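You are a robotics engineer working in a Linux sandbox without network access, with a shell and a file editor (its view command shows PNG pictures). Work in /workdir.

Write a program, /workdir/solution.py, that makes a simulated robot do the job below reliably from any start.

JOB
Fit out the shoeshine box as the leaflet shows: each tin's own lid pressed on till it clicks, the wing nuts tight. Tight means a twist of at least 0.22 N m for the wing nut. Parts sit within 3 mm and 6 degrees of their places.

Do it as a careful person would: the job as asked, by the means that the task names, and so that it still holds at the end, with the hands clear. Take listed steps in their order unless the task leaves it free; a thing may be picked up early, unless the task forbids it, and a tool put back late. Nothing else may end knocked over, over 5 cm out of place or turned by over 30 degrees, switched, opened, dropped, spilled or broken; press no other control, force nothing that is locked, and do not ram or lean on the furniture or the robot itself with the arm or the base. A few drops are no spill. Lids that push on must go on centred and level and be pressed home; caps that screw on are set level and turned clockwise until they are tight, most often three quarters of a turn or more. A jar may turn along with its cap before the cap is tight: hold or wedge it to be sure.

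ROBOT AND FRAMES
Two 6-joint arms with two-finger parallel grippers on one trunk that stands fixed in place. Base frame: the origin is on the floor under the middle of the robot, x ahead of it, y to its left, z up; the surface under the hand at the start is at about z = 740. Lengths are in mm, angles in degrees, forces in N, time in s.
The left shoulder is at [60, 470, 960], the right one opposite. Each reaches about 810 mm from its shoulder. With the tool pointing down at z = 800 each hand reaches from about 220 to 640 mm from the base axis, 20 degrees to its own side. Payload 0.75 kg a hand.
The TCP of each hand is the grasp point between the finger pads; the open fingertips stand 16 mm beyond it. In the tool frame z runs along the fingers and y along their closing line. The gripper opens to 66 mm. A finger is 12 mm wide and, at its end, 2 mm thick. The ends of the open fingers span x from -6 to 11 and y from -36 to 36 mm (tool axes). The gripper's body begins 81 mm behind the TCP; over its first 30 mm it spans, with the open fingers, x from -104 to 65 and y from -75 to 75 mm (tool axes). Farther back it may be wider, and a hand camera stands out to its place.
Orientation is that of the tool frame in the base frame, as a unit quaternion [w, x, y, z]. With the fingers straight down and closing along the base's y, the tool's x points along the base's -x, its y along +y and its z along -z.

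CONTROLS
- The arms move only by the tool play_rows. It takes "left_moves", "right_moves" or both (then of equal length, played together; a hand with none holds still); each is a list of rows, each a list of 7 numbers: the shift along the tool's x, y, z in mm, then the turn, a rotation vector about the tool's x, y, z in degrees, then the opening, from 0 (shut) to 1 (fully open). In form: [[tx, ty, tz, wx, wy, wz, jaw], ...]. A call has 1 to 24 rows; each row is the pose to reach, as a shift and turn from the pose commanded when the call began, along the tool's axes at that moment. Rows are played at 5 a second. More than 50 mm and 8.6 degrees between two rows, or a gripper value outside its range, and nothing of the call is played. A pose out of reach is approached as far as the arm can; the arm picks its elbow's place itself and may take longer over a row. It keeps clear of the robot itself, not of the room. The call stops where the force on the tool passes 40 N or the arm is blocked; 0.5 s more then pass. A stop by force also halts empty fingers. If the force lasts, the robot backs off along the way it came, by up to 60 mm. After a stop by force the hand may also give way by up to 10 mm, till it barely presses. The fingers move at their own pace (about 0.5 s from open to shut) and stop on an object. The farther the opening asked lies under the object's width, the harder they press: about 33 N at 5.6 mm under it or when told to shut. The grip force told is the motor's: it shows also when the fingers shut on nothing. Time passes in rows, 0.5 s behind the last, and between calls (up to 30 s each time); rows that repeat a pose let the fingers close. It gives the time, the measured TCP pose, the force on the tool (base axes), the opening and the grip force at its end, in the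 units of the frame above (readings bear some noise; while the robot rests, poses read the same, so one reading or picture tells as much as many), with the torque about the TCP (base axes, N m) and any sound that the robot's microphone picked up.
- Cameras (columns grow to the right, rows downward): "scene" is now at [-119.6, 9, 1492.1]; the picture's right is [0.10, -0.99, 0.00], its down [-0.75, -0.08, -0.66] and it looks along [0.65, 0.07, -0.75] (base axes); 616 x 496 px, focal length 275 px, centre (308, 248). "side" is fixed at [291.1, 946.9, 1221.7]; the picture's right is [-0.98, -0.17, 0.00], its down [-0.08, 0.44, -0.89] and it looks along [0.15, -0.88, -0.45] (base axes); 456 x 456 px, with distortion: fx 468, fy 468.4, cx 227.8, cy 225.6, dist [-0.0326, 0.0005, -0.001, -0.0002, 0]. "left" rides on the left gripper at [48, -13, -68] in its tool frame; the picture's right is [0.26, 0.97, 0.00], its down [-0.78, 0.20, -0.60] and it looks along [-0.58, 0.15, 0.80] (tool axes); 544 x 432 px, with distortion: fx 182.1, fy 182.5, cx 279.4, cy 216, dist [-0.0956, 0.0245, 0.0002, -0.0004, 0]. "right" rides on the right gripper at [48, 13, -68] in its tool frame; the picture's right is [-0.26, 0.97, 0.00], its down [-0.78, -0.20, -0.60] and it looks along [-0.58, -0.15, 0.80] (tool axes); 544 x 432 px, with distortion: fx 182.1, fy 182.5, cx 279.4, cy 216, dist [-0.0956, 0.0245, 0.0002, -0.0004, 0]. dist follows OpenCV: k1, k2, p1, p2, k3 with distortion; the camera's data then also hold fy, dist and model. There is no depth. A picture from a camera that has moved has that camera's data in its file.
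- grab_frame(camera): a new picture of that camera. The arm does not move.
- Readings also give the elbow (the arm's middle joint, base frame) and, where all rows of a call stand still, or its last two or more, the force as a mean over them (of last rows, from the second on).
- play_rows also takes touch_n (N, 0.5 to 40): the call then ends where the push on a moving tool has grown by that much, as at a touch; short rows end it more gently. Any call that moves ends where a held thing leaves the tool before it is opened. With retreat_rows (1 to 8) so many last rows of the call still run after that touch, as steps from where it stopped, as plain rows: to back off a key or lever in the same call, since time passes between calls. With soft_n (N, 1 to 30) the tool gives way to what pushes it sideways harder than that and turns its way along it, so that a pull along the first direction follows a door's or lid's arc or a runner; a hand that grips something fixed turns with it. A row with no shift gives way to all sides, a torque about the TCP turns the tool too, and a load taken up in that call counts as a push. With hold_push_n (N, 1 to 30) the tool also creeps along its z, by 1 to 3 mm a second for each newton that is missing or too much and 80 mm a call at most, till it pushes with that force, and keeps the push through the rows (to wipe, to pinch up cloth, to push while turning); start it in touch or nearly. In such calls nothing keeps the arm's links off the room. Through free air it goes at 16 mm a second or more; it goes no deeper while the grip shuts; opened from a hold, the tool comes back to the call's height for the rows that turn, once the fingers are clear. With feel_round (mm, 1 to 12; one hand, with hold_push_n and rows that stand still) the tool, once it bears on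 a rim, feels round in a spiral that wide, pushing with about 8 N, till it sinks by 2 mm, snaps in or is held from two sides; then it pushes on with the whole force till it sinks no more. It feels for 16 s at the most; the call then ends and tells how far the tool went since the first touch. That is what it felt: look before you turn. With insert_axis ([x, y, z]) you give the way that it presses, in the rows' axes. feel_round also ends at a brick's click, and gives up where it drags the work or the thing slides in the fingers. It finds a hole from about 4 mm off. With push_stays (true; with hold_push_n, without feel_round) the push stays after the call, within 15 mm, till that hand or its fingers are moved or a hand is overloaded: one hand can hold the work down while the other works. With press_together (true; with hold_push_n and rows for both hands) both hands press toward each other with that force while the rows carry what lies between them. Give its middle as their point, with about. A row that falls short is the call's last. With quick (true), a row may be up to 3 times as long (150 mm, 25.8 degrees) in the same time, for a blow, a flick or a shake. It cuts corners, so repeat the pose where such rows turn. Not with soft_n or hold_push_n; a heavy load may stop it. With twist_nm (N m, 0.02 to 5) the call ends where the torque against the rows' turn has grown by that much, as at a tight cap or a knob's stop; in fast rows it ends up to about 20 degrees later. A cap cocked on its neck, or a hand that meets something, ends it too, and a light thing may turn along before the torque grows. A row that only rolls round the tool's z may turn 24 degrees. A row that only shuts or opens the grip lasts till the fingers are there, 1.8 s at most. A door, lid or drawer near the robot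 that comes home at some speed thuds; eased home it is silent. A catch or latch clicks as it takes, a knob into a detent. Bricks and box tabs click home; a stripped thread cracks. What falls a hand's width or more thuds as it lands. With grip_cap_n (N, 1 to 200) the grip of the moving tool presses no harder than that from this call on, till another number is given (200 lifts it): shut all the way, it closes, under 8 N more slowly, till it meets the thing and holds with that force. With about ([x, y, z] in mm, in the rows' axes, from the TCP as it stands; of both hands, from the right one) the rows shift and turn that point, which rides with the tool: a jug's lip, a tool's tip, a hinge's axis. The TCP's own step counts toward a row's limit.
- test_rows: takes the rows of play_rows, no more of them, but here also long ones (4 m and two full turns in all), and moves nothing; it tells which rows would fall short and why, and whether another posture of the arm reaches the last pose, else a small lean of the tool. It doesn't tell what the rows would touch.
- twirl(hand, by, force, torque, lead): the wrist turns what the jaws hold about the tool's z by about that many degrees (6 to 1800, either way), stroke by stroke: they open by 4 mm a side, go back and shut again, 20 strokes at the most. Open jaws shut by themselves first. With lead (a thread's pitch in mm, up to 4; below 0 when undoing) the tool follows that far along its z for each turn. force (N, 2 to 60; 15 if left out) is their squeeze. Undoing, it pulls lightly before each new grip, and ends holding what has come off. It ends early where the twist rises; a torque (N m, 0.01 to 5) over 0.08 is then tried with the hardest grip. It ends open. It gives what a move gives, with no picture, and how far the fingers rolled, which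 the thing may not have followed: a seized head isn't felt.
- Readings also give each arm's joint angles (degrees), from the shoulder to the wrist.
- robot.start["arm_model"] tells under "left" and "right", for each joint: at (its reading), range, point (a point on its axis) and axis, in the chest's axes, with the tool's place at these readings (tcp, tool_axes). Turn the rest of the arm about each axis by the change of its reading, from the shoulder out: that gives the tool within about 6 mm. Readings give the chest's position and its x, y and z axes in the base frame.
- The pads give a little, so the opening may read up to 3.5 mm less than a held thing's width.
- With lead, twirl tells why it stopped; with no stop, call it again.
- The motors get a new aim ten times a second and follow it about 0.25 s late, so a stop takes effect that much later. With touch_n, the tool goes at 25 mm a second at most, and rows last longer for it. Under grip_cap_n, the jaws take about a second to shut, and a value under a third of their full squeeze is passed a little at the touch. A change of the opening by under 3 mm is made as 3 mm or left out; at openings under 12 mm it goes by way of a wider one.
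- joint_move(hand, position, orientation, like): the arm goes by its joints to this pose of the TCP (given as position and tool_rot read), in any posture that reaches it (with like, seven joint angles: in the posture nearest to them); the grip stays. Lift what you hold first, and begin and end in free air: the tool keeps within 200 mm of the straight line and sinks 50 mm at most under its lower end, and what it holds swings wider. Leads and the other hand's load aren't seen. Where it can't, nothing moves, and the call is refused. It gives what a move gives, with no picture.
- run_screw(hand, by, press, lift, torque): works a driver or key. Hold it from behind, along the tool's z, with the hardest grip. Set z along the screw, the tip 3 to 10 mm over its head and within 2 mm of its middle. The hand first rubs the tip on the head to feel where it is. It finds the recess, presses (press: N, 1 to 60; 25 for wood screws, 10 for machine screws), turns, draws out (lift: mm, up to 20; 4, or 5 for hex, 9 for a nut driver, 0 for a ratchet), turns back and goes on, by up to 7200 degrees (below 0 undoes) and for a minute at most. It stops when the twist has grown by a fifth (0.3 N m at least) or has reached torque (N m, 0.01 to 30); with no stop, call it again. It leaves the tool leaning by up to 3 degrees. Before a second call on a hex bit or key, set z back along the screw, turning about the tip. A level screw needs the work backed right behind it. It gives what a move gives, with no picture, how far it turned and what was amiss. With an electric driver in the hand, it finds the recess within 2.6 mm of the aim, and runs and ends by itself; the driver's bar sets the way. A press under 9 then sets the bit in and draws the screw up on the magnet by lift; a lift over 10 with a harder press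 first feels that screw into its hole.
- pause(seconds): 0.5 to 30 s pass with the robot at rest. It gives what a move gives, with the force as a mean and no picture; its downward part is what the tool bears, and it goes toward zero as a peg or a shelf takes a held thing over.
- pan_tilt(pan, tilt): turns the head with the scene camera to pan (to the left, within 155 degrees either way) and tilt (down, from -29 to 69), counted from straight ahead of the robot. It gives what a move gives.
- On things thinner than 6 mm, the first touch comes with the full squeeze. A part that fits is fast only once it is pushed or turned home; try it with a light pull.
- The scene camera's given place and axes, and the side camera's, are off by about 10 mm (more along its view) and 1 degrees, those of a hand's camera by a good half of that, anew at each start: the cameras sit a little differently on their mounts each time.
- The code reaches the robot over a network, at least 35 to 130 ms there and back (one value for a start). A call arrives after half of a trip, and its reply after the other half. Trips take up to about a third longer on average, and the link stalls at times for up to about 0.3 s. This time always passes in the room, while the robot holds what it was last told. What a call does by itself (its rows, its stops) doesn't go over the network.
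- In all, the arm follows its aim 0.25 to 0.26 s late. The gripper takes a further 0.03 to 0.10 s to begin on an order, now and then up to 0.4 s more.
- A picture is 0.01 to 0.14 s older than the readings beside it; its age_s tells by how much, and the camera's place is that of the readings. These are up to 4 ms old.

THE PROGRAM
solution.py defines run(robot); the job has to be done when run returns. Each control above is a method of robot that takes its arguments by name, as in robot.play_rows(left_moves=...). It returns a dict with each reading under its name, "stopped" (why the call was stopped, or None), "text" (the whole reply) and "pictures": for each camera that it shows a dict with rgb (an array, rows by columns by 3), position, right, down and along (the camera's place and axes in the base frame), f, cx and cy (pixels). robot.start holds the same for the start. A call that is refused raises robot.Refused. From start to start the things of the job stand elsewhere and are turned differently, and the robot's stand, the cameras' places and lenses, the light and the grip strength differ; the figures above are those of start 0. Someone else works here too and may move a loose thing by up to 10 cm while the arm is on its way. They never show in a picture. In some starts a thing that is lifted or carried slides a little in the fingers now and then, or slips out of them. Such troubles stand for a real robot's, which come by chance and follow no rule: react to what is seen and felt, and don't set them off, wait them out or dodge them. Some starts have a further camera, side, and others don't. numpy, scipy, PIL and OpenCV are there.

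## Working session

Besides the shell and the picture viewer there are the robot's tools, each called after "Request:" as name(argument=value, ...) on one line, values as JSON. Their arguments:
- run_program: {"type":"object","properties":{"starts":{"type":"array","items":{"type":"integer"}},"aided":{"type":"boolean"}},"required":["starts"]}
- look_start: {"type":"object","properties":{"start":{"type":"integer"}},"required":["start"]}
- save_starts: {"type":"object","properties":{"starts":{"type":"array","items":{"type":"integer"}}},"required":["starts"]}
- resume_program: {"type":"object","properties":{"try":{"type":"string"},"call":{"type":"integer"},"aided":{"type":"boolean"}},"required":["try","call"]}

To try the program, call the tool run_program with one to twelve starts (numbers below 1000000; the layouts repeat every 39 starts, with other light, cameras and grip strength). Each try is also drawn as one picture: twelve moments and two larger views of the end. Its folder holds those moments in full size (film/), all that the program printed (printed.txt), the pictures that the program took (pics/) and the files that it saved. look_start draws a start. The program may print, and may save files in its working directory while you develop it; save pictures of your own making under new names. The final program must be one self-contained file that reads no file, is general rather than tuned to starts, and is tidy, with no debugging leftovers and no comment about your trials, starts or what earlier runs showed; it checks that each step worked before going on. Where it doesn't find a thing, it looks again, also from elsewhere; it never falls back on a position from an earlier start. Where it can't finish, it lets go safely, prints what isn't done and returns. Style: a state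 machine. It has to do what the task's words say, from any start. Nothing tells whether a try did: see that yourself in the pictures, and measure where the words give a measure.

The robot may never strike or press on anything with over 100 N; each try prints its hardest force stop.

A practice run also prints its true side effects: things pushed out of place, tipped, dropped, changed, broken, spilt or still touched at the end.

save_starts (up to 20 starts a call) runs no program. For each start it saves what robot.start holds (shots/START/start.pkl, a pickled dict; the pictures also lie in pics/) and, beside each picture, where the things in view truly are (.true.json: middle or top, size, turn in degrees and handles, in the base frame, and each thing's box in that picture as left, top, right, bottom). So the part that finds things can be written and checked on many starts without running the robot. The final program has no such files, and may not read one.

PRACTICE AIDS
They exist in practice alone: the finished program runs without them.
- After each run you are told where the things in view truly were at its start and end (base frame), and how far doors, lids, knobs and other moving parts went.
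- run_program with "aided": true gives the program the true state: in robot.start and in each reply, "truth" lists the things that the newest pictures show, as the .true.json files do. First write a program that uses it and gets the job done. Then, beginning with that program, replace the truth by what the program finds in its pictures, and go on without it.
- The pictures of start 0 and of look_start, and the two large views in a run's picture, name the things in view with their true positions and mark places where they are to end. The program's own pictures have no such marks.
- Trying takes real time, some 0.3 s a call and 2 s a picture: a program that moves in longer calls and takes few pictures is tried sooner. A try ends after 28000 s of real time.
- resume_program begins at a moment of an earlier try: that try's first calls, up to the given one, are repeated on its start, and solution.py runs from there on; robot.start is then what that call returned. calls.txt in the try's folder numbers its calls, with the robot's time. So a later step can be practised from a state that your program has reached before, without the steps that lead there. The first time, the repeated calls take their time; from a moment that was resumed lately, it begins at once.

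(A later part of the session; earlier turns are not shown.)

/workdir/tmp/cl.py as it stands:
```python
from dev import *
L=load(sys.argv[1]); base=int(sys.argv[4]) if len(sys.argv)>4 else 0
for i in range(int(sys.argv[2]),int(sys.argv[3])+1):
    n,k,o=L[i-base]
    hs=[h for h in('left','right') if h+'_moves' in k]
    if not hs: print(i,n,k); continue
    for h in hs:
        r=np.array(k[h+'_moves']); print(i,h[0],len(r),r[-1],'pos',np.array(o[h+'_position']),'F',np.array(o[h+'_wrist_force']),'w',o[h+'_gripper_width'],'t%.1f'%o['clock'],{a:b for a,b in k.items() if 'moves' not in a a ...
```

Request:
run_program(starts=[234,235,236,237,238,239,240,241,242,243,244,245], aided=true)

```text
start 234: the program ran to its end; ended at 1612 s after 1033 calls; force stops 0; side effects: none; picture: runs/053_start234/film.png
truly, at the start (base frame, mm): shoeshine box middle [513.0, -46.0, 815.0], turned -88.0 degrees; long divider middle [471.0, -277.0, 764.0], turned 15.0 degrees; short divider middle [482.0, -317.0, 764.0], turned 15.0 degrees; short divider middle [493.0, -358.0, 764.0], turned 15.0 degrees; small black polish tin middle [452.0, 471.0, 751.0], turned -126.0 degrees; small brown polish tin middle [297.0, 474.0, 751.0], turned 114.0 degrees; small neutral polish tin middle [361.0, 353.0, 751.0], turned -101.0 degrees; blue-capped bottle middle [574.0, 324.0, 784.0], turned -12.0 degrees; red-capped bottle middle [484.0, 281.0, 784.0], turned 180.0 degrees; round dauber middle [517.0, -557.0, 782.0], turned 79.0 degrees; round dauber middle [588.0, -537.0, 782.0], turned -123.0 degrees; footrest bar middle [301.0, -47.0, 748.0], turned 93.0 degrees; rubber-topped foot pad middle [395.0, -450.0, 760.0], turned 0.0 degrees; black tin lid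 middle [508.0, 177.0, 745.0], turned 87.0 degrees; brown tin lid middle [707.0, 186.0, 745.0], turned 31.0 degrees; neutral tin lid middle [410.0, 194.0, 745.0], turned -174.0 degrees
truly, at the end (base frame, mm): shoeshine box middle [461.0, -27.0, 815.0], turned -85.0 degrees; long divider middle [460.0, -27.0, 770.0], turned -85.0 degrees; short divider middle [456.0, 20.0, 770.0], turned -175.0 degrees; short divider middle [464.0, -74.0, 770.0], turned 5.0 degrees; small black polish tin middle [413.0, 63.0, 756.0], turned 81.0 degrees; small brown polish tin middle [422.0, -31.0, 756.0], turned -23.0 degrees; small neutral polish tin middle [431.0, -125.0, 756.0], turned 129.0 degrees; blue-capped bottle middle [492.0, 71.0, 789.0], turned 23.0 degrees; red-capped bottle middle [508.0, -118.0, 789.0], turned -155.0 degrees; round dauber middle [501.0, -45.0, 787.0], turned 110.0 degrees; round dauber middle [497.0, -3.0, 787.0], turned -108.0 degrees; footrest bar middle [461.0, -27.0, 870.0], turned -85.0 degrees; rubber-topped foot pad middle [460.0, -27.0, 878.0], turned -85.0 degrees; black tin lid middle [413.0, 63.0, 764.0], turned -152.0 degrees; brown tin lid middle [422.0, -31.0, 764.0], turned 74.0 degrees; neutral tin lid middle [431.0, -125.0, 764.0], turned -87.0 degrees
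[128] INSERT: the long divider does not go home
[1033] the box is fitted out
[1033] calls 1034 real 1847 cpu 190

start 235: the program ran to its end; ended at 1420 s after 924 calls; force stops 1, the hardest at 40 N; side effects: none; picture: runs/053_start235/film.png
truly, at the start (base frame, mm): shoeshine box middle [559.0, -81.0, 815.0], turned -178.0 degrees; long divider middle [454.0, -217.0, 764.0], turned 3.0 degrees; short divider middle [456.0, -259.0, 764.0], turned 3.0 degrees; short divider middle [458.0, -301.0, 764.0], turned 3.0 degrees; small black polish tin middle [597.0, 92.0, 751.0], turned -104.0 degrees; small brown polish tin middle [405.0, 411.0, 751.0], turned -179.0 degrees; small neutral polish tin middle [501.0, 174.0, 751.0], turned 43.0 degrees; blue-capped bottle middle [441.0, 526.0, 784.0], turned -80.0 degrees; red-capped bottle middle [478.0, 368.0, 784.0], turned 157.0 degrees; round dauber middle [592.0, -309.0, 782.0], turned 174.0 degrees; round dauber middle [452.0, -521.0, 782.0], turned 61.0 degrees; footrest bar middle [355.0, 0.0, 748.0], turned -90.0 degrees; rubber-topped foot pad middle [458.0, -391.0, 760.0], turned -3.0 degrees; black tin lid middle [322.0, 458.0, 745.0], turned 163.0 degrees; brown tin lid middle [395.0, 283.0, 745.0], turned -101.0 degrees; neutral tin lid middle [562.0, 361.0, 745.0], turned -138.0 degrees
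truly, at the end (base frame, mm): shoeshine box middle [429.0, 29.0, 815.0], turned -80.0 degrees; long divider middle [429.0, 29.0, 770.0], turned 100.0 degrees; short divider middle [421.0, 76.0, 770.0], turned -170.0 degrees; short divider middle [437.0, -18.0, 770.0], turned -170.0 degrees; small black polish tin middle [375.0, 115.0, 756.0], turned -20.0 degrees; small brown polish tin middle [391.0, 21.0, 756.0], turned 156.0 degrees; small neutral polish tin middle [407.0, -72.0, 756.0], turned 12.0 degrees; blue-capped bottle middle [451.0, 128.0, 789.0], turned -160.0 degrees; red-capped bottle middle [483.0, -58.0, 789.0], turned 70.0 degrees; round dauber middle [464.0, 56.0, 787.0], turned 169.0 degrees; round dauber middle [471.0, 14.0, 787.0], turned 62.0 degrees; footrest bar middle [430.0, 29.0, 870.0], turned -81.0 degrees; rubber-topped foot pad middle [429.0, 29.0, 878.0], turned -80.0 degrees; black tin lid middle [375.0, 115.0, 764.0], turned 118.0 degrees; brown tin lid middle [391.0, 21.0, 764.0], turned 90.0 degrees; neutral tin lid middle [407.0, -72.0, 764.0], turned -48.0 degrees
[924] the box is fitted out
[924] calls 925 real 1740 cpu 153

start 236: the program ran to its end; ended at 1478 s after 993 calls; force stops 0; side effects: none; picture: runs/053_start236/film.png
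truly, at the start (base frame, mm): shoeshine box middle [565.0, -16.0, 815.0], turned 22.0 degrees; long divider middle [541.0, -222.0, 764.0], turned -15.0 degrees; short divider middle [530.0, -263.0, 764.0], turned -15.0 degrees; short divider middle [519.0, -304.0, 764.0], turned -15.0 degrees; small black polish tin middle [531.0, 248.0, 751.0], turned 82.0 degrees; small brown polish tin middle [562.0, 480.0, 751.0], turned 74.0 degrees; small neutral polish tin middle [427.0, 203.0, 751.0], turned 61.0 degrees; blue-capped bottle middle [650.0, 263.0, 784.0], turned 4.0 degrees; red-capped bottle middle [561.0, 177.0, 784.0], turned 162.0 degrees; round dauber middle [314.0, -341.0, 782.0], turned -179.0 degrees; round dauber middle [574.0, -516.0, 782.0], turned -54.0 degrees; footrest bar middle [326.0, 41.0, 748.0], turned -86.0 degrees; rubber-topped foot pad middle [462.0, -400.0, 760.0], turned 0.0 degrees; black tin lid middle [651.0, 367.0, 745.0], turned -112.0 degrees; brown tin lid middle [376.0, 363.0, 745.0], turned -66.0 degrees; neutral tin lid middle [443.0, 478.0, 745.0], turned -14.0 degrees
truly, at the end (base frame, mm): shoeshine box middle [431.0, 45.0, 815.0], turned -80.0 degrees; long divider middle [430.0, 45.0, 770.0], turned 100.0 degrees; short divider middle [422.0, 92.0, 770.0], turned 10.0 degrees; short divider middle [439.0, -1.0, 770.0], turned -170.0 degrees; small black polish tin middle [376.0, 133.0, 756.0], turned -88.0 degrees; small brown polish tin middle [393.0, 39.0, 756.0], turned -61.0 degrees; small neutral polish tin middle [408.0, -55.0, 756.0], turned 155.0 degrees; blue-capped bottle middle [451.0, 145.0, 789.0], turned 30.0 degrees; red-capped bottle middle [486.0, -42.0, 789.0], turned 106.0 degrees; round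 dauber middle [466.0, 73.0, 787.0], turned -83.0 degrees; round dauber middle [473.0, 31.0, 787.0], turned -26.0 degrees; footrest bar middle [430.0, 45.0, 870.0], turned -80.0 degrees; rubber-topped foot pad middle [430.0, 45.0, 878.0], turned -80.0 degrees; black tin lid middle [376.0, 133.0, 764.0], turned -70.0 degrees; brown tin lid middle [393.0, 39.0, 764.0], turned -51.0 degrees; neutral tin lid middle [408.0, -55.0, 764.0], turned -150.0 degrees
[993] the box is fitted out
[993] calls 994 real 1748 cpu 139

start 237: the program ran to its end; ended at 1580 s after 1048 calls; force stops 0; side effects: none; picture: runs/053_start237/film.png
truly, at the start (base frame, mm): shoeshine box middle [477.0, 56.0, 815.0], turned -97.0 degrees; long divider middle [471.0, -162.0, 764.0], turned 1.0 degrees; short divider middle [472.0, -204.0, 764.0], turned 1.0 degrees; short divider middle [472.0, -246.0, 764.0], turned 1.0 degrees; small black polish tin middle [412.0, 482.0, 751.0], turned -41.0 degrees; small brown polish tin middle [495.0, 534.0, 751.0], turned -3.0 degrees; small neutral polish tin middle [405.0, 305.0, 751.0], turned -76.0 degrees; blue-capped bottle middle [501.0, 375.0, 784.0], turned -117.0 degrees; red-capped bottle middle [643.0, 111.0, 784.0], turned -2.0 degrees; round dauber middle [619.0, -82.0, 782.0], turned 12.0 degrees; round dauber middle [619.0, -215.0, 782.0], turned 109.0 degrees; footrest bar middle [288.0, 101.0, 748.0], turned -82.0 degrees; rubber-topped foot pad middle [371.0, -400.0, 758.0], turned 124.0 degrees; black tin lid middle [312.0, 597.0, 745.0], turned 176.0 degrees; brown tin lid middle [560.0, 275.0, 745.0], turned -154.0 degrees; neutral tin lid middle [311.0, 410.0, 745.0], turned -83.0 degrees
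truly, at the end (base frame, mm): shoeshine box middle [458.0, 77.0, 815.0], turned -94.0 degrees; long divider middle [458.0, 77.0, 770.0], turned 86.0 degrees; short divider middle [462.0, 124.0, 770.0], turned 176.0 degrees; short divider middle [455.0, 30.0, 770.0], turned -4.0 degrees; small black polish tin middle [426.0, 173.0, 756.0], turned 169.0 degrees; small brown polish tin middle [418.0, 81.0, 756.0], turned -42.0 degrees; small neutral polish tin middle [411.0, -14.0, 756.0], turned 15.0 degrees; blue-capped bottle middle [503.0, 169.0, 789.0], turned 150.0 degrees; red-capped bottle middle [491.0, -22.0, 789.0], turned -62.0 degrees; round dauber middle [498.0, 95.0, 787.0], turned 53.0 degrees; round dauber middle [495.0, 53.0, 787.0], turned 100.0 degrees; footrest bar middle [457.0, 77.0, 870.0], turned 86.0 degrees; rubber-topped foot pad middle [457.0, 77.0, 878.0], turned 86.0 degrees; black tin lid middle [426.0, 173.0, 764.0], turned 101.0 degrees; brown tin lid middle [418.0, 81.0, 764.0], turned 144.0 degrees; neutral tin lid middle [411.0, -14.0, 764.0], turned 155.0 degrees
[1048] the box is fitted out
[1048] calls 1049 real 1915 cpu 177

start 238: the program ran to its end; ended at 1465 s after 986 calls; force stops 0; side effects: none; picture: runs/053_start238/film.png
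truly, at the start (base frame, mm): shoeshine box middle [619.0, -62.0, 815.0], turned 5.0 degrees; long divider middle [545.0, -203.0, 764.0], turned -3.0 degrees; short divider middle [544.0, -245.0, 764.0], turned -3.0 degrees; short divider middle [542.0, -286.0, 764.0], turned -3.0 degrees; small black polish tin middle [387.0, 445.0, 751.0], turned 55.0 degrees; small brown polish tin middle [559.0, 486.0, 751.0], turned -156.0 degrees; small neutral polish tin middle [488.0, 97.0, 751.0], turned 31.0 degrees; blue-capped bottle middle [610.0, 159.0, 784.0], turned -66.0 degrees; red-capped bottle middle [603.0, 225.0, 784.0], turned 153.0 degrees; round dauber middle [671.0, -247.0, 782.0], turned 99.0 degrees; round dauber middle [735.0, -232.0, 782.0], turned 92.0 degrees; footrest bar middle [405.0, 0.0, 748.0], turned -90.0 degrees; rubber-topped foot pad middle [546.0, -509.0, 756.0], turned -84.0 degrees; black tin lid middle [547.0, 393.0, 745.0], turned 20.0 degrees; brown tin lid middle [720.0, 217.0, 745.0], turned -152.0 degrees; neutral tin lid middle [486.0, 286.0, 745.0], turned 150.0 degrees
truly, at the end (base frame, mm): shoeshine box middle [427.0, 42.0, 815.0], turned -79.0 degrees; long divider middle [427.0, 42.0, 770.0], turned 101.0 degrees; short divider middle [418.0, 88.0, 770.0], turned 11.0 degrees; short divider middle [436.0, -5.0, 770.0], turned 11.0 degrees; small black polish tin middle [371.0, 128.0, 756.0], turned -80.0 degrees; small brown polish tin middle [388.0, 34.0, 756.0], turned 70.0 degrees; small neutral polish tin middle [405.0, -59.0, 756.0], turned -151.0 degrees; blue-capped bottle middle [447.0, 142.0, 789.0], turned -25.0 degrees; red-capped bottle middle [483.0, -45.0, 789.0], turned 99.0 degrees; round dauber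 middle [461.0, 70.0, 787.0], turned 135.0 degrees; round dauber middle [469.0, 28.0, 787.0], turned 73.0 degrees; footrest bar middle [426.0, 41.0, 870.0], turned 101.0 degrees; rubber-topped foot pad middle [426.0, 41.0, 878.0], turned 101.0 degrees; black tin lid middle [371.0, 128.0, 764.0], turned 41.0 degrees; brown tin lid middle [388.0, 34.0, 764.0], turned -118.0 degrees; neutral tin lid middle [405.0, -59.0, 764.0], turned -155.0 degrees
[986] the box is fitted out
[986] calls 987 real 1882 cpu 202

start 239: the program ran to its end; ended at 868 s after 427 calls; force stops 1, the hardest at 40 N; side effects: none; picture: runs/053_start239/film.png
truly, at the start (base frame, mm): shoeshine box middle [605.0, 85.0, 815.0], turned -89.0 degrees; long divider middle [407.0, -150.0, 764.0], turned 2.0 degrees; short divider middle [409.0, -192.0, 764.0], turned 2.0 degrees; short divider middle [410.0, -234.0, 764.0], turned 2.0 degrees; small black polish tin middle [601.0, 371.0, 751.0], turned 48.0 degrees; small brown polish tin middle [289.0, 281.0, 751.0], turned -97.0 degrees; small neutral polish tin middle [391.0, 321.0, 751.0], turned -95.0 degrees; blue-capped bottle middle [396.0, 442.0, 784.0], turned 35.0 degrees; red-capped bottle middle [476.0, 291.0, 784.0], turned -76.0 degrees; round dauber middle [429.0, 7.0, 782.0], turned 171.0 degrees; round dauber middle [645.0, -126.0, 782.0], turned -149.0 degrees; footrest bar middle [312.0, 65.0, 748.0], turned -91.0 degrees; rubber-topped foot pad middle [520.0, -443.0, 753.0], turned 153.0 degrees; black tin lid middle [319.0, 552.0, 745.0], turned -170.0 degrees; brown tin lid middle [292.0, 430.0, 745.0], turned -66.0 degrees; neutral tin lid middle [407.0, 114.0, 745.0], turned -6.0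 degrees
truly, at the end (base frame, mm): shoeshine box middle [437.0, 56.0, 823.0], turned -96.0 degrees; long divider middle [434.0, 56.0, 778.0], turned 84.0 degrees; short divider middle [439.0, 103.0, 778.0], turned 174.0 degrees; short divider middle [576.0, -104.0, 742.0], turned -108.0 degrees; small black polish tin middle [601.0, 371.0, 751.0], turned 48.0 degrees; small brown polish tin middle [289.0, 281.0, 751.0], turned -97.0 degrees; small neutral polish tin middle [391.0, 321.0, 751.0], turned -95.0 degrees; blue-capped bottle middle [396.0, 442.0, 784.0], turned 35.0 degrees; red-capped bottle middle [476.0, 291.0, 784.0], turned -76.0 degrees; round dauber middle [559.0, 299.0, 782.0], turned -107.0 degrees; round dauber middle [645.0, -126.0, 782.0], turned -149.0 degrees; footrest bar middle [311.0, 65.0, 748.0], turned -91.0 degrees; rubber-topped foot pad middle [520.0, -443.0, 753.0], turned 153.0 degrees; black tin lid middle [319.0, 552.0, 745.0], turned -170.0 degrees; brown tin lid middle [292.0, 430.0, 745.0], turned -66.0 degrees; neutral tin lid middle [501.0, 389.0, 745.0], turned -141.0 degrees
[308] INSERT: the short divider does not go home
[311] LOOK_OVER: a move was cut short: stopped in row 5 (right hand): the force on the tool passed its limit at 40 N (the readings are from after the stop); the commanded pose is now the measured one
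[320] INSERT: the box is not where it was
[330] INSERT: the box is not where it was
[340] INSERT: the box is not where it was
[351] INSERT: the box is not where it was
[362] INSERT: the box is not where it was
[372] INSERT: the box is not where it was
[383] INSERT: the box is not where it was
[394] INSERT: the box is not where it was
[405] INSERT: the box is not where it was
[416] INSERT: the box is not where it was
[416] not done: short, black tin, brown tin, neutral tin, black lid, brown lid, neutral lid, blue bottle, dauber, dauber, red bottle, bar, nut, nut, pad
[427] calls 428 real 1147 cpu 126

start 240: the program ran to its end; ended at 1792 s after 715 calls; force stops 0; side effects: none; picture: runs/053_start240/film.png
truly, at the start (base frame, mm): shoeshine box middle [470.0, -17.0, 815.0], turned 90.0 degrees; long divider middle [468.0, -256.0, 764.0], turned -1.0 degrees; short divider middle [467.0, -298.0, 764.0], turned -1.0 degrees; short divider middle [466.0, -340.0, 764.0], turned -1.0 degrees; small black polish tin middle [314.0, 478.0, 751.0], turned 54.0 degrees; small brown polish tin middle [611.0, 187.0, 751.0], turned -53.0 degrees; small neutral polish tin middle [642.0, 354.0, 751.0], turned 74.0 degrees; blue-capped bottle middle [503.0, 261.0, 784.0], turned -129.0 degrees; red-capped bottle middle [620.0, -70.0, 784.0], turned -121.0 degrees; round dauber middle [677.0, -336.0, 782.0], turned -153.0 degrees; round dauber middle [269.0, -387.0, 782.0], turned 145.0 degrees; footrest bar middle [277.0, -80.0, 748.0], turned -89.0 degrees; rubber-topped foot pad middle [622.0, -538.0, 756.0], turned -49.0 degrees; black tin lid middle [421.0, 322.0, 745.0], turned -156.0 degrees; brown tin lid middle [270.0, 220.0, 745.0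], turned -75.0 degrees; neutral tin lid middle [361.0, 200.0, 745.0], turned 63.0 degrees
truly, at the end (base frame, mm): shoeshine box middle [426.0, -14.0, 815.0], turned 89.0 degrees; long divider middle [427.0, -14.0, 770.0], turned 89.0 degrees; short divider middle [427.0, 33.0, 770.0], turned 179.0 degrees; short divider middle [426.0, -60.0, 770.0], turned -1.0 degrees; small black polish tin middle [464.0, -109.0, 756.0], turned -96.0 degrees; small brown polish tin middle [465.0, -14.0, 756.0], turned -57.0 degrees; small neutral polish tin middle [466.0, 88.0, 760.0], turned 179.0 degrees; blue-capped bottle middle [503.0, 261.0, 784.0], turned -129.0 degrees; red-capped bottle middle [620.0, -70.0, 784.0], turned -121.0 degrees; round dauber middle [677.0, -336.0, 782.0], turned -153.0 degrees; round dauber middle [269.0, -387.0, 782.0], turned 145.0 degrees; footrest bar middle [277.0, -80.0, 748.0], turned -89.0 degrees; rubber-topped foot pad middle [622.0, -538.0, 756.0], turned -49.0 degrees; black tin lid middle [464.0, -109.0, 764.0], turned -9.0 degrees; brown tin lid middle [465.0, -14.0, 764.0], turned -169.0 degrees; neutral tin lid middle [466.0, 87.0, 769.0], turned -124.0 degrees
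[339] INSERT: the left arm can't reach there
[423] APPROACH: the brown lid is not where it was
[570] CHECK: the neutral lid does not sit right
[573] PLAN: there is no way to bring the neutral lid
[596] TRACE: the neutral lid is not to be seen
[626] SEARCH: a part is missing
Traceback (most recent call last):
  File "solution.py", line 3383, in g
    try: return f(self)
                ~^^^^^^
  File "solution.py", line 2989, in trace
    self.hands.trace(thing)
    ~~~~~~~~~~~~~~~~^^^^^^^
  File "solution.py", line 2633, in trace
    views.append(self.look_at(point, views[1:])[0])
                 ~~~~~~~~~~~~^^^^^^^^^^^^^^^^^^
  File "solution.py", line 2624, in look_at
    self.planner.travel(arm, T, FULL_OPENING)
    ~~~~~~~~~~~~~~~~~~~^^^^^^^^^^^^^^^^^^^^^^
  File "solution.py", line 1822, in travel
    arm.follow(path, opening)
    ~~~~~~~~~~^^^^^^^^^^^^^^^
  File "solution.py", line 1305, in follow
    return self.cell.play({self: (path, self.opening if opening is None else opening)}, free, **options)
           ~~~~~~~~~~~~~~^^^^^^^^^^^^^^^^^^^^^^^^^^^^^^^^^^^^^^^^^^^^^^^^^^^^^^^^^^^^^^^^^^^^^^^^^^^^^^^
  File "solution.py", line 1406, in play
    reply = self.robot.play_rows(**{arm.hand + "_moves": plan[0] for arm, plan in plans.items()}, **options)
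  File "solution.py", line 3243, in g
    o = f(**k); LOG.append((n, k, _strip(o))); s.note(o)
Refused: row 1 steps farther than a row can; nothing moved
[638] TRACE: row 1 steps farther than a row can; nothing moved
[667] SEARCH: a part is missing
[684] TRACE: the neutral lid is not to be seen
[713] SEARCH: a part is missing
[714] not done: neutral lid, blue bottle, dauber, dauber, red bottle, bar, nut, nut, pad
[714] calls 715 real 2261 cpu 809

start 241: the program ran to its end; ended at 1375 s after 905 calls; force stops 0; side effects: none; picture: runs/053_start241/film.png
truly, at the start (base frame, mm): shoeshine box middle [524.0, -21.0, 815.0], turned -11.0 degrees; long divider middle [455.0, -170.0, 764.0], turned 0.0 degrees; short divider middle [455.0, -212.0, 764.0], turned 0.0 degrees; short divider middle [455.0, -254.0, 764.0], turned 0.0 degrees; small black polish tin middle [370.0, 349.0, 751.0], turned -20.0 degrees; small brown polish tin middle [397.0, 263.0, 751.0], turned -173.0 degrees; small neutral polish tin middle [629.0, 397.0, 751.0], turned -46.0 degrees; blue-capped bottle middle [384.0, 167.0, 784.0], turned -44.0 degrees; red-capped bottle middle [314.0, 506.0, 784.0], turned -7.0 degrees; round dauber middle [319.0, -259.0, 782.0], turned -120.0 degrees; round dauber middle [654.0, -287.0, 782.0], turned 62.0 degrees; footrest bar middle [297.0, 34.0, 748.0], turned -89.0 degrees; rubber-topped foot pad middle [583.0, -376.0, 759.0], turned -86.0 degrees; black tin lid middle [528.0, 480.0, 745.0], turned 10.0 degrees; brown tin lid middle [515.0, 236.0, 745.0], turned -80.0 degrees; neutral tin lid middle [528.0, 385.0, 745.0], turned -157.0 degrees
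truly, at the end (base frame, mm): shoeshine box middle [446.0, 46.0, 815.0], turned -86.0 degrees; long divider middle [446.0, 46.0, 770.0], turned 94.0 degrees; short divider middle [443.0, 93.0, 770.0], turned 4.0 degrees; short divider middle [449.0, -1.0, 770.0], turned -176.0 degrees; small black polish tin middle [400.0, 137.0, 756.0], turned -169.0 degrees; small brown polish tin middle [408.0, 44.0, 756.0], turned -90.0 degrees; small neutral polish tin middle [413.0, -52.0, 756.0], turned -95.0 degrees; blue-capped bottle middle [477.0, 144.0, 789.0], turned -131.0 degrees; red-capped bottle middle [492.0, -46.0, 789.0], turned -107.0 degrees; round dauber middle [484.0, 69.0, 787.0], turned -156.0 degrees; round dauber middle [487.0, 27.0, 787.0], turned 115.0 degrees; footrest bar middle [445.0, 47.0, 870.0], turned 94.0 degrees; rubber-topped foot pad middle [445.0, 46.0, 878.0], turned -86.0 degrees; black tin lid middle [400.0, 137.0, 764.0], turned 0.0 degrees; brown tin lid middle [408.0, 44.0, 764.0], turned -77.0 degrees; neutral tin lid middle [413.0, -52.0, 764.0], turned 110.0 degrees
[522] PICK: a move was cut short: stopped in row 6 (left hand): the held thing left the tool; the commanded pose is now the measured one
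[905] the box is fitted out
[905] calls 906 real 1582 cpu 120

start 242: the program ran to its end; ended at 1397 s after 863 calls; force stops 0; side effects: none; picture: runs/053_start242/film.png
truly, at the start (base frame, mm): shoeshine box middle [527.0, 35.0, 815.0], turned -40.0 degrees; long divider middle [451.0, -178.0, 764.0], turned -1.0 degrees; short divider middle [451.0, -220.0, 764.0], turned -1.0 degrees; short divider middle [450.0, -262.0, 764.0], turned -1.0 degrees; small black polish tin middle [640.0, 269.0, 751.0], turned -128.0 degrees; small brown polish tin middle [512.0, 522.0, 751.0], turned -48.0 degrees; small neutral polish tin middle [417.0, 416.0, 751.0], turned -60.0 degrees; blue-capped bottle middle [506.0, 418.0, 784.0], turned 52.0 degrees; red-capped bottle middle [499.0, 323.0, 784.0], turned -141.0 degrees; round dauber middle [705.0, -273.0, 782.0], turned -142.0 degrees; round dauber middle [460.0, -464.0, 782.0], turned -109.0 degrees; footrest bar middle [286.0, 16.0, 748.0], turned -90.0 degrees; rubber-topped foot pad middle [374.0, -360.0, 760.0], turned 3.0 degrees; black tin lid middle [357.0, 547.0, 745.0], turned 74.0 degrees; brown tin lid middle [334.0, 254.0, 745.0], turned 60.0 degrees; neutral tin lid middle [286.0, 367.0, 745.0], turned -105.0 degrees
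truly, at the end (base frame, mm): shoeshine box middle [444.0, 53.0, 815.0], turned -81.0 degrees; long divider middle [443.0, 53.0, 770.0], turned 99.0 degrees; short divider middle [437.0, 100.0, 770.0], turned 9.0 degrees; short divider middle [450.0, 7.0, 770.0], turned -171.0 degrees; small black polish tin middle [392.0, 140.0, 756.0], turned -39.0 degrees; small brown polish tin middle [406.0, 47.0, 756.0], turned -76.0 degrees; small neutral polish tin middle [419.0, -46.0, 756.0], turned -157.0 degrees; blue-capped bottle middle [468.0, 152.0, 789.0], turned -28.0 degrees; red-capped bottle middle [496.0, -35.0, 789.0], turned 138.0 degrees; round dauber middle [479.0, 80.0, 787.0], turned -127.0 degrees; round dauber middle [485.0, 38.0, 787.0], turned -110.0 degrees; footrest bar middle [444.0, 53.0, 870.0], turned -81.0 degrees; rubber-topped foot pad middle [444.0, 52.0, 878.0], turned -81.0 degrees; black tin lid middle [392.0, 140.0, 764.0], turned 23.0 degrees; brown tin lid middle [406.0, 47.0, 764.0], turned 155.0 degrees; neutral tin lid middle [419.0, -46.0, 764.0], turned 155.0 degrees
[863] the box is fitted out
[863] calls 864 real 1575 cpu 114

start 243: the program ran to its end; ended at 1424 s after 911 calls; force stops 0; side effects: none; picture: runs/053_start243/film.png
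truly, at the start (base frame, mm): shoeshine box middle [529.0, 47.0, 815.0], turned 73.0 degrees; long divider middle [483.0, -171.0, 764.0], turned 6.0 degrees; short divider middle [488.0, -212.0, 764.0], turned 6.0 degrees; short divider middle [492.0, -254.0, 764.0], turned 6.0 degrees; small black polish tin middle [510.0, 303.0, 751.0], turned -21.0 degrees; small brown polish tin middle [638.0, 301.0, 751.0], turned 31.0 degrees; small neutral polish tin middle [420.0, 307.0, 751.0], turned -101.0 degrees; blue-capped bottle middle [650.0, 447.0, 784.0], turned -118.0 degrees; red-capped bottle middle [426.0, 592.0, 784.0], turned 81.0 degrees; round dauber middle [572.0, -429.0, 782.0], turned 140.0 degrees; round dauber middle [717.0, -194.0, 782.0], turned -75.0 degrees; footrest bar middle [308.0, 37.0, 748.0], turned 80.0 degrees; rubber-topped foot pad middle [659.0, -309.0, 753.0], turned -105.0 degrees; black tin lid middle [289.0, 490.0, 745.0], turned -113.0 degrees; brown tin lid middle [282.0, 304.0, 745.0], turned -78.0 degrees; neutral tin lid middle [541.0, 460.0, 745.0], turned 27.0 degrees
truly, at the end (base frame, mm): shoeshine box middle [427.0, 67.0, 815.0], turned 104.0 degrees; long divider middle [428.0, 67.0, 770.0], turned 104.0 degrees; short divider middle [416.0, 112.0, 770.0], turned 14.0 degrees; short divider middle [439.0, 22.0, 770.0], turned 14.0 degrees; small black polish tin middle [489.0, -15.0, 756.0], turned -76.0 degrees; small brown polish tin middle [464.0, 78.0, 756.0], turned 61.0 degrees; small neutral polish tin middle [442.0, 170.0, 756.0], turned -121.0 degrees; blue-capped bottle middle [413.0, -36.0, 789.0], turned 170.0 degrees; red-capped bottle middle [366.0, 149.0, 789.0], turned -106.0 degrees; round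 dauber middle [384.0, 77.0, 787.0], turned -176.0 degrees; round dauber middle [395.0, 37.0, 787.0], turned -95.0 degrees; footrest bar middle [428.0, 66.0, 870.0], turned 104.0 degrees; rubber-topped foot pad middle [427.0, 66.0, 878.0], turned -76.0 degrees; black tin lid middle [489.0, -15.0, 764.0], turned -34.0 degrees; brown tin lid middle [464.0, 78.0, 764.0], turned 152.0 degrees; neutral tin lid middle [442.0, 170.0, 764.0], turned 133.0 degrees
[911] the box is fitted out
[911] calls 912 real 1622 cpu 125

start 244: the program ran to its end; ended at 2158 s after 600 calls; force stops 0; side effects: shine tin cream on the floor; picture: runs/053_start244/film.png
truly, at the start (base frame, mm): shoeshine box middle [622.0, 68.0, 815.0], turned 18.0 degrees; long divider middle [523.0, -145.0, 764.0], turned 7.0 degrees; short divider middle [528.0, -186.0, 764.0], turned 7.0 degrees; short divider middle [534.0, -228.0, 764.0], turned 7.0 degrees; small black polish tin middle [701.0, 266.0, 751.0], turned 166.0 degrees; small brown polish tin middle [523.0, 484.0, 751.0], turned 172.0 degrees; small neutral polish tin middle [522.0, 347.0, 751.0], turned -17.0 degrees; blue-capped bottle middle [609.0, 544.0, 784.0], turned -149.0 degrees; red-capped bottle middle [536.0, 256.0, 784.0], turned 124.0 degrees; round dauber middle [719.0, -193.0, 782.0], turned 160.0 degrees; round dauber middle [574.0, -471.0, 782.0], turned 128.0 degrees; footrest bar middle [381.0, 88.0, 748.0], turned -88.0 degrees; rubber-topped foot pad middle [439.0, -375.0, 760.0], turned 141.0 degrees; black tin lid middle [622.0, 393.0, 745.0], turned -95.0 degrees; brown tin lid middle [392.0, 321.0, 745.0], turned -171.0 degrees; neutral tin lid middle [398.0, 473.0, 745.0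], turned 163.0 degrees
truly, at the end (base frame, mm): shoeshine box middle [412.0, 75.0, 815.0], turned -82.0 degrees; long divider middle [412.0, 75.0, 770.0], turned 98.0 degrees; short divider middle [406.0, 122.0, 770.0], turned -172.0 degrees; short divider middle [419.0, 28.0, 770.0], turned 8.0 degrees; small black polish tin middle [359.0, 163.0, 756.0], turned -150.0 degrees; small brown polish tin middle [386.0, -24.0, 756.0], turned -145.0 degrees; small neutral polish tin middle [974.0, 698.0, 11.0], turned 25.0 degrees; blue-capped bottle middle [609.0, 544.0, 784.0], turned -149.0 degrees; red-capped bottle middle [536.0, 256.0, 784.0], turned 124.0 degrees; round dauber middle [719.0, -193.0, 782.0], turned 160.0 degrees; round dauber middle [574.0, -471.0, 782.0], turned 128.0 degrees; footrest bar middle [679.0, -531.0, 748.0], turned -179.0 degrees; rubber-topped foot pad middle [439.0, -375.0, 760.0], turned 141.0 degrees; black tin lid middle [359.0, 163.0, 764.0], turned -63.0 degrees; brown tin lid middle [374.0, 70.0, 755.0], turned -163.0 degrees; neutral tin lid middle [398.0, 473.0, 745.0], turned 163.0 degrees
[328] INSERT: the left hand has no proper hold
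[334] INSERT: the left hand has no proper hold
[336] LOOK_OVER: a move was cut short: stopped in row 18 (left hand): the held thing left the tool; the commanded pose is now the measured one
[356] PLAN: there is no way to bring the neutral tin
[374] PLAN: there is no way to bring the neutral tin
[499] VERIFY: the brown lid is not in its place
[518] PLAN: there is no way to bring the brown lid
[539] PLAN: there is no way to bring the brown lid
[561] PLAN: there is no way to bring the brown lid
[578] PLAN: there is no way to bring the brown lid
[599] PLAN: there is no way to bring the brown lid
[600] not done: brown lid, neutral lid, blue bottle, dauber, dauber, red bottle, bar, nut, nut, pad
[600] calls 601 real 3185 cpu 1598

start 245: the program ran to its end; ended at 1713 s after 1104 calls; force stops 1, the hardest at 40 N; side effects: none; picture: runs/053_start245/film.png
truly, at the start (base frame, mm): shoeshine box middle [523.0, 55.0, 815.0], turned -96.0 degrees; long divider middle [461.0, -152.0, 764.0], turned -3.0 degrees; short divider middle [459.0, -194.0, 764.0], turned -3.0 degrees; short divider middle [456.0, -236.0, 764.0], turned -3.0 degrees; small black polish tin middle [457.0, 390.0, 751.0], turned -120.0 degrees; small brown polish tin middle [319.0, 474.0, 751.0], turned 88.0 degrees; small neutral polish tin middle [430.0, 274.0, 751.0], turned -84.0 degrees; blue-capped bottle middle [608.0, 269.0, 784.0], turned 132.0 degrees; red-capped bottle middle [499.0, 304.0, 784.0], turned 98.0 degrees; round dauber middle [596.0, -246.0, 782.0], turned -56.0 degrees; round dauber middle [488.0, -412.0, 782.0], turned 0.0 degrees; footrest bar middle [301.0, 227.0, 748.0], turned 103.0 degrees; rubber-topped foot pad middle [383.0, -411.0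, 756.0], turned 50.0 degrees; black tin lid middle [504.0, 562.0, 745.0], turned 89.0 degrees; brown tin lid middle [611.0, 354.0, 745.0], turned 32.0 degrees; neutral tin lid middle [659.0, 483.0, 745.0], turned 110.0 degrees
truly, at the end (base frame, mm): shoeshine box middle [486.0, 92.0, 815.0], turned -105.0 degrees; long divider middle [486.0, 92.0, 770.0], turned 75.0 degrees; short divider middle [474.0, 46.0, 770.0], turned 165.0 degrees; short divider middle [498.0, 137.0, 770.0], turned -15.0 degrees; small black polish tin middle [472.0, 194.0, 756.0], turned 71.0 degrees; small brown polish tin middle [449.0, 102.0, 756.0], turned -26.0 degrees; small neutral polish tin middle [424.0, 11.0, 756.0], turned -129.0 degrees; blue-capped bottle middle [549.0, 174.0, 789.0], turned 53.0 degrees; red-capped bottle middle [500.0, -11.0, 789.0], turned 170.0 degrees; round dauber middle [530.0, 102.0, 787.0], turned 20.0 degrees; round dauber middle [518.0, 61.0, 787.0], turned -8.0 degrees; footrest bar middle [487.0, 91.0, 870.0], turned -105.0 degrees; rubber-topped foot pad middle [487.0, 91.0, 878.0], turned -104.0 degrees; black tin lid middle [472.0, 194.0, 764.0], turned 46.0 degrees; brown tin lid middle [449.0, 102.0, 764.0], turned 147.0 degrees; neutral tin lid middle [424.0, 11.0, 764.0], turned 42.0 degrees
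[304] SEARCH: a part is missing
[338] INSERT: the right arm can't reach there
[1104] the box is fitted out
[1104] calls 1105 real 2083 cpu 262
```

```bash
cd /workdir; awk -F'[][]' '$2>=235 && $2<=332' runs/053_start239/trace.txt | cut -c1-200; ./py tmp/cl.py 053_start239 296 312
```

```text
== [29-29] t44 cpu1 PLAN -> APPROACH neutral lid at (410.4 113.6 740.0) -> (500.0 390.0 740.0) left cost 0.0 lean 0 drop 0
== [29-31] t79 cpu1 APPROACH -> PICK 
== [31-38] t87 cpu0 PICK -> SET_DOWN 
[239]   look l box 0.76/452 short 0.88/37 d (-0.1 -0.0 0.1 0.1 0.1 0.0) seat (-0.2 0.7 38.1) tilt 0.1 w2.8
[240]   look r box 0.82/299 short 0.81/65 d (0.4 0.1 -0.2 -0.0 -0.1 -0.1) seat (-0.3 0.8 37.9) tilt 0.2 w65.9
[243]   look l box 0.75/421 short 0.86/37 d (-0.1 -0.0 0.1 0.1 0.1 0.0) seat (1.0 -0.1 25.9) tilt 0.3 w2.8
[244]   look r box 0.82/277 short 0.83/59 d (0.4 0.0 -0.0 -0.1 -0.0 -0.1) seat (1.0 -0.1 25.9) tilt 0.3 w65.9
[248]   look l box 0.74/393 short 0.91/36 d (-0.2 -0.0 0.0 0.1 0.1 0.0) seat (0.8 -0.5 14.3) tilt 0.9 w2.8
[249]   look r box 0.86/255 short 0.86/53 d (0.1 0.0 0.3 -0.1 -0.2 -0.1) seat (0.6 -0.4 14.6) tilt 0.7 w65.9
[251]   look l box 0.76/325 short 0.86/33 d (-0.1 -0.1 0.0 0.0 0.1 -0.1) seat (1.0 -0.3 1.0) tilt 0.9 w2.8
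[252]   look r box 0.88/240 short 0.90/42 d (-0.4 0.0 -0.1 -0.0 -0.6 -0.1) seat (1.3 -0.4 0.9) tilt 0.4 w65.9
[257]   look l box 0.77/469 d (0.0 0.0 0.0 -0.0 0.0 0.0)  w17.8
[257]   verify short 1.01 1.03 d (0.9 -0.4 0.2 0.1 0.0 -0.0)
== [256-257] t443 cpu0 VERIFY -> CHECK (1.0 0.2 0.1) true in box (-47.0 1.0 12.0) tilt 0
== [257-257] t443 cpu0 CHECK -> LOOK_OVER 
== [257-260] t451 cpu0 LOOK_OVER -> PLAN 
== [260-260] t451 cpu0 PLAN -> APPROACH short divider at (416.1 -236.0 746.0) -> box right cost 2.3 lean 30 drop 0
[262]   look r box 0.92/17 bar 0.93/29 short 0.86/79 d (-0.3 -0.3 0.0 -0.2 0.0 -0.0)  w17.9
== [260-262] t456 cpu0 APPROACH -> PICK 
[264]   look r short 0.75/60 d (-0.2 -0.2 0.0 -0.0 0.0 -0.0)  w17.9
[268]   look r short 0.90/68 d (0.2 -3.4 0.1 -3.1 0.1 0.2)  w3.1
== [262-268] t461 cpu0 PICK -> INSERT 
[272]   look r box 0.79/382 short 0.95/68 d (-0.1 -0.0 0.2 -0.0 0.1 -0.0) seat (-0.5 1.2 63.5) tilt 0.5 w2.9
[274]   look r box 0.80/363 short 0.95/68 d (0.4 0.1 -0.2 -0.0 -0.7 -0.2) seat (-0.3 -2.3 43.8) tilt 0.5 w2.8
[277]   look r box 0.76/379 short 0.93/68 d (0.2 -0.0 -0.1 -0.0 -0.5 -0.0) seat (1.0 0.6 37.5) tilt 0.5 w2.8
[278]   look l box 0.74/291 short 0.70/59 d (0.2 0.1 0.7 0.1 -2.1 -0.1) seat (0.9 0.4 38.2) tilt 2.5 w65.9
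[284]   look r box 0.82/350 short 0.95/70 d (-0.1 -0.1 0.0 -0.1 0.1 0.1) seat (0.2 -0.7 35.8) tilt 0.1 w2.8
[285]   look l box 0.73/286 short 0.69/59 d (0.3 0.1 0.2 0.1 -0.2 -0.1) seat (-0.0 -1.0 36.0) tilt 0.1 w65.9
[288]   look r box 0.82/356 short 0.93/70 d (0.0 -0.2 0.1 -0.0 0.3 0.3) seat (1.0 1.6 28.5) tilt 0.8 w2.8
[289]   look l box 0.72/271 short 0.66/58 d (-0.9 0.1 0.9 0.1 1.9 -0.1) seat (1.8 1.4 29.5) tilt 2.7 w65.9
[291]   look r box 0.81/348 short 0.92/68 d (-0.0 -0.1 -0.0 -0.1 -0.1 -0.1) seat (3.7 -0.1 41.7) tilt 2.5 w2.8
[292]   look l box 0.73/297 short 0.70/59 d (-0.4 0.1 -0.1 0.0 0.3 -0.1) seat (4.0 -0.2 41.6) tilt 2.9 w65.9
[295]   look r box 0.80/362 short 0.92/68 d (-0.0 -0.1 0.0 -0.1 0.0 0.1) seat (0.2 0.0 37.6) tilt 0.1 w2.8
[296]   look l box 0.73/286 short 0.68/59 d (0.3 0.1 -0.2 0.0 -0.2 -0.1) seat (-0.3 -0.0 37.5) tilt 0.2 w65.9
[299]   look r box 0.81/353 short 0.91/67 d (-0.1 -0.2 0.1 -0.0 0.2 0.3) seat (0.4 1.9 25.9) tilt 0.3 w2.8
[300]   look l box 0.73/263 short 0.60/55 d (0.0 0.0 -0.0 0.0 -0.0 0.0) seat (0.4 2.0 25.9) tilt 0.3 w65.9
[304]   look r box 0.80/328 short 0.94/68 d (-0.2 0.0 0.0 0.0 0.2 0.0) seat (-0.6 1.6 14.6) tilt 0.8 w2.8
[305]   look l box 0.74/267 short 0.63/47 d (0.0 -0.0 -0.0 0.0 -0.0 -0.0) seat (-0.7 1.5 14.6) tilt 0.8 w65.9
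[307]   look r box 0.77/297 short 0.97/64 d (-0.1 0.2 -0.0 0.1 0.1 0.3) seat (1.3 1.0 8.0) tilt 1.5 w2.9
[308]   look l box 0.73/269 short 0.62/44 d (0.0 -0.0 0.0 0.0 -0.0 -0.0) seat (1.1 0.6 8.0) tilt 1.5 w65.9
== [268-308] t530 cpu7 INSERT -> RECOVER 
== [308-309] t532 cpu0 RECOVER -> LOOK_OVER 
[311]    !! play_rows stopped in row 5 (right hand): the force on the tool passed its limit at 40 N (the readings are from after the stop); the commanded pose is now the measured one ['stopped in row 
== [309-311] t539 cpu0 LOOK_OVER -> RECOVER 
== [311-311] t539 cpu0 RECOVER -> LOOK_OVER 
== [311-314] t547 cpu1 LOOK_OVER -> PLAN 
== [314-314] t547 cpu0 PLAN -> INSERT 
[317]   look r box 0.46/365 short 0.85/66 d (-0.2 -0.0 0.2 -0.0 0.6 -0.1) seat (-0.0 -2.6 61.2) tilt 0.6 w2.8
[319]   look r box 0.42/368 short 0.85/65 d (-0.3 -0.0 0.1 -0.0 0.6 -0.0) seat (0.3 -3.1 60.2) tilt 1.2 w2.8
[320]   look l box 0.39/318 short 0.71/66 d (-1.0 0.1 -0.4 0.1 3.9 0.1) seat (1.2 -4.3 58.4) tilt 5.1 w65.9
== [314-320] t562 cpu3 INSERT -> RECOVER 
== [320-320] t562 cpu0 RECOVER -> LOOK_OVER 
== [320-324] t576 cpu1 LOOK_OVER -> PLAN 
== [324-324] t576 cpu0 PLAN -> INSERT 
[327]   look r box 0.48/388 short 0.93/62 d (0.1 -0.0 -0.2 0.0 -0.1 0.2) seat (-0.5 1.6 60.2) tilt 0.4 w2.8
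[329]   look r box 0.44/385 short 0.91/62 d (0.1 0.0 -0.3 -0.0 -0.2 0.0) seat (-0.4 0.7 58.7) tilt 0.1 w2.8
[330]   look l box 0.40/417 short 0.66/60 d (1.2 -0.0 -1.9 0.0 -3.3 0.0) seat (-1.8 0.8 56.2) tilt 3.3 w65.9
== [324-330] t590 cpu3 INSERT -> RECOVER 
== [330-330] t590 cpu0 RECOVER -> LOOK_OVER 
== [330-334] t604 cpu1 LOOK_OVER -> PLAN 
296 grab_frame {'camera': 'left'}
297 r 24 [ 9.53  0.7  -5.37  0.57  0.98  1.45  0.  ] pos [435.   16.1 816. ] F [ 6.4 12.9 -4. ] w 2.8 t509.2   
298 r 24 [-2.94 -0.6   5.17  0.01  0.01 -0.03  0.  ] pos [434.7  17.1 809.4] F [ 6.2 14.  -2.9] w 2.8 t514.5   
299 grab_frame {'camera': 'right'}
300 grab_frame {'camera': 'left'}
301 r 3 [-15.44   0.04  18.39  -1.32  -0.82  -1.19   0.  ] pos [434.3  16.7 805.4] F [-3.6 -5.2  3.2] w 2.8 t516.7   
302 r 24 [ 0.21 -1.8   1.37  0.12 -0.05 -0.11  0.  ] pos [435.1  16.9 801.3] F [-3.8 -7.   0.5] w 2.8 t522.1   
303 r 20 [  4.61  -2.98 -11.07   1.25   0.9    0.54   0.  ] pos [433.8  17.3 798.3] F [ 1.7  2.9 -3.3] w 2.8 t526.6   
304 grab_frame {'camera': 'right'}
305 grab_frame {'camera': 'left'}
306 r 9 [-14.86  -0.95  24.46  -1.09  -0.3   -0.71   0.  ] pos [436.   18.1 791.5] F [ -9.4 -15.6   9.3] w 2.9 t529.8   
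307 grab_frame {'camera': 'right'}
308 grab_frame {'camera': 'left'}
309 r 6 [ 40.19   2.36 -62.34   1.05   1.17   1.13   0.  ] pos [432.3  17.4 816.7] F [  5.7   9.6 -13.1] w 2.8 t532.4   
310 l 22 [ 167.99 -105.03 -386.95  -42.05   34.48  -59.34    1.  ] pos [ 249.7  519.7 1079. ] F [4.7 2.1 2. ] w 65.9 t537.4   
311 r 24 [  98.14  466.67 -160.85  -28.34  -12.46  110.51    0.  ] pos [428.6  12.9 840.9] F [ 0.9  4.1 -1.3] w 2.9 t539.0  stopped in row 5 (right hand): the force 
312 r 24 [  77.03  482.54 -136.13  -25.91  -15.54  115.85    0.  ] pos [ 426.8 -432.  1082.9] F [7.  1.1 0.4] w 2.8 t544.5   
```

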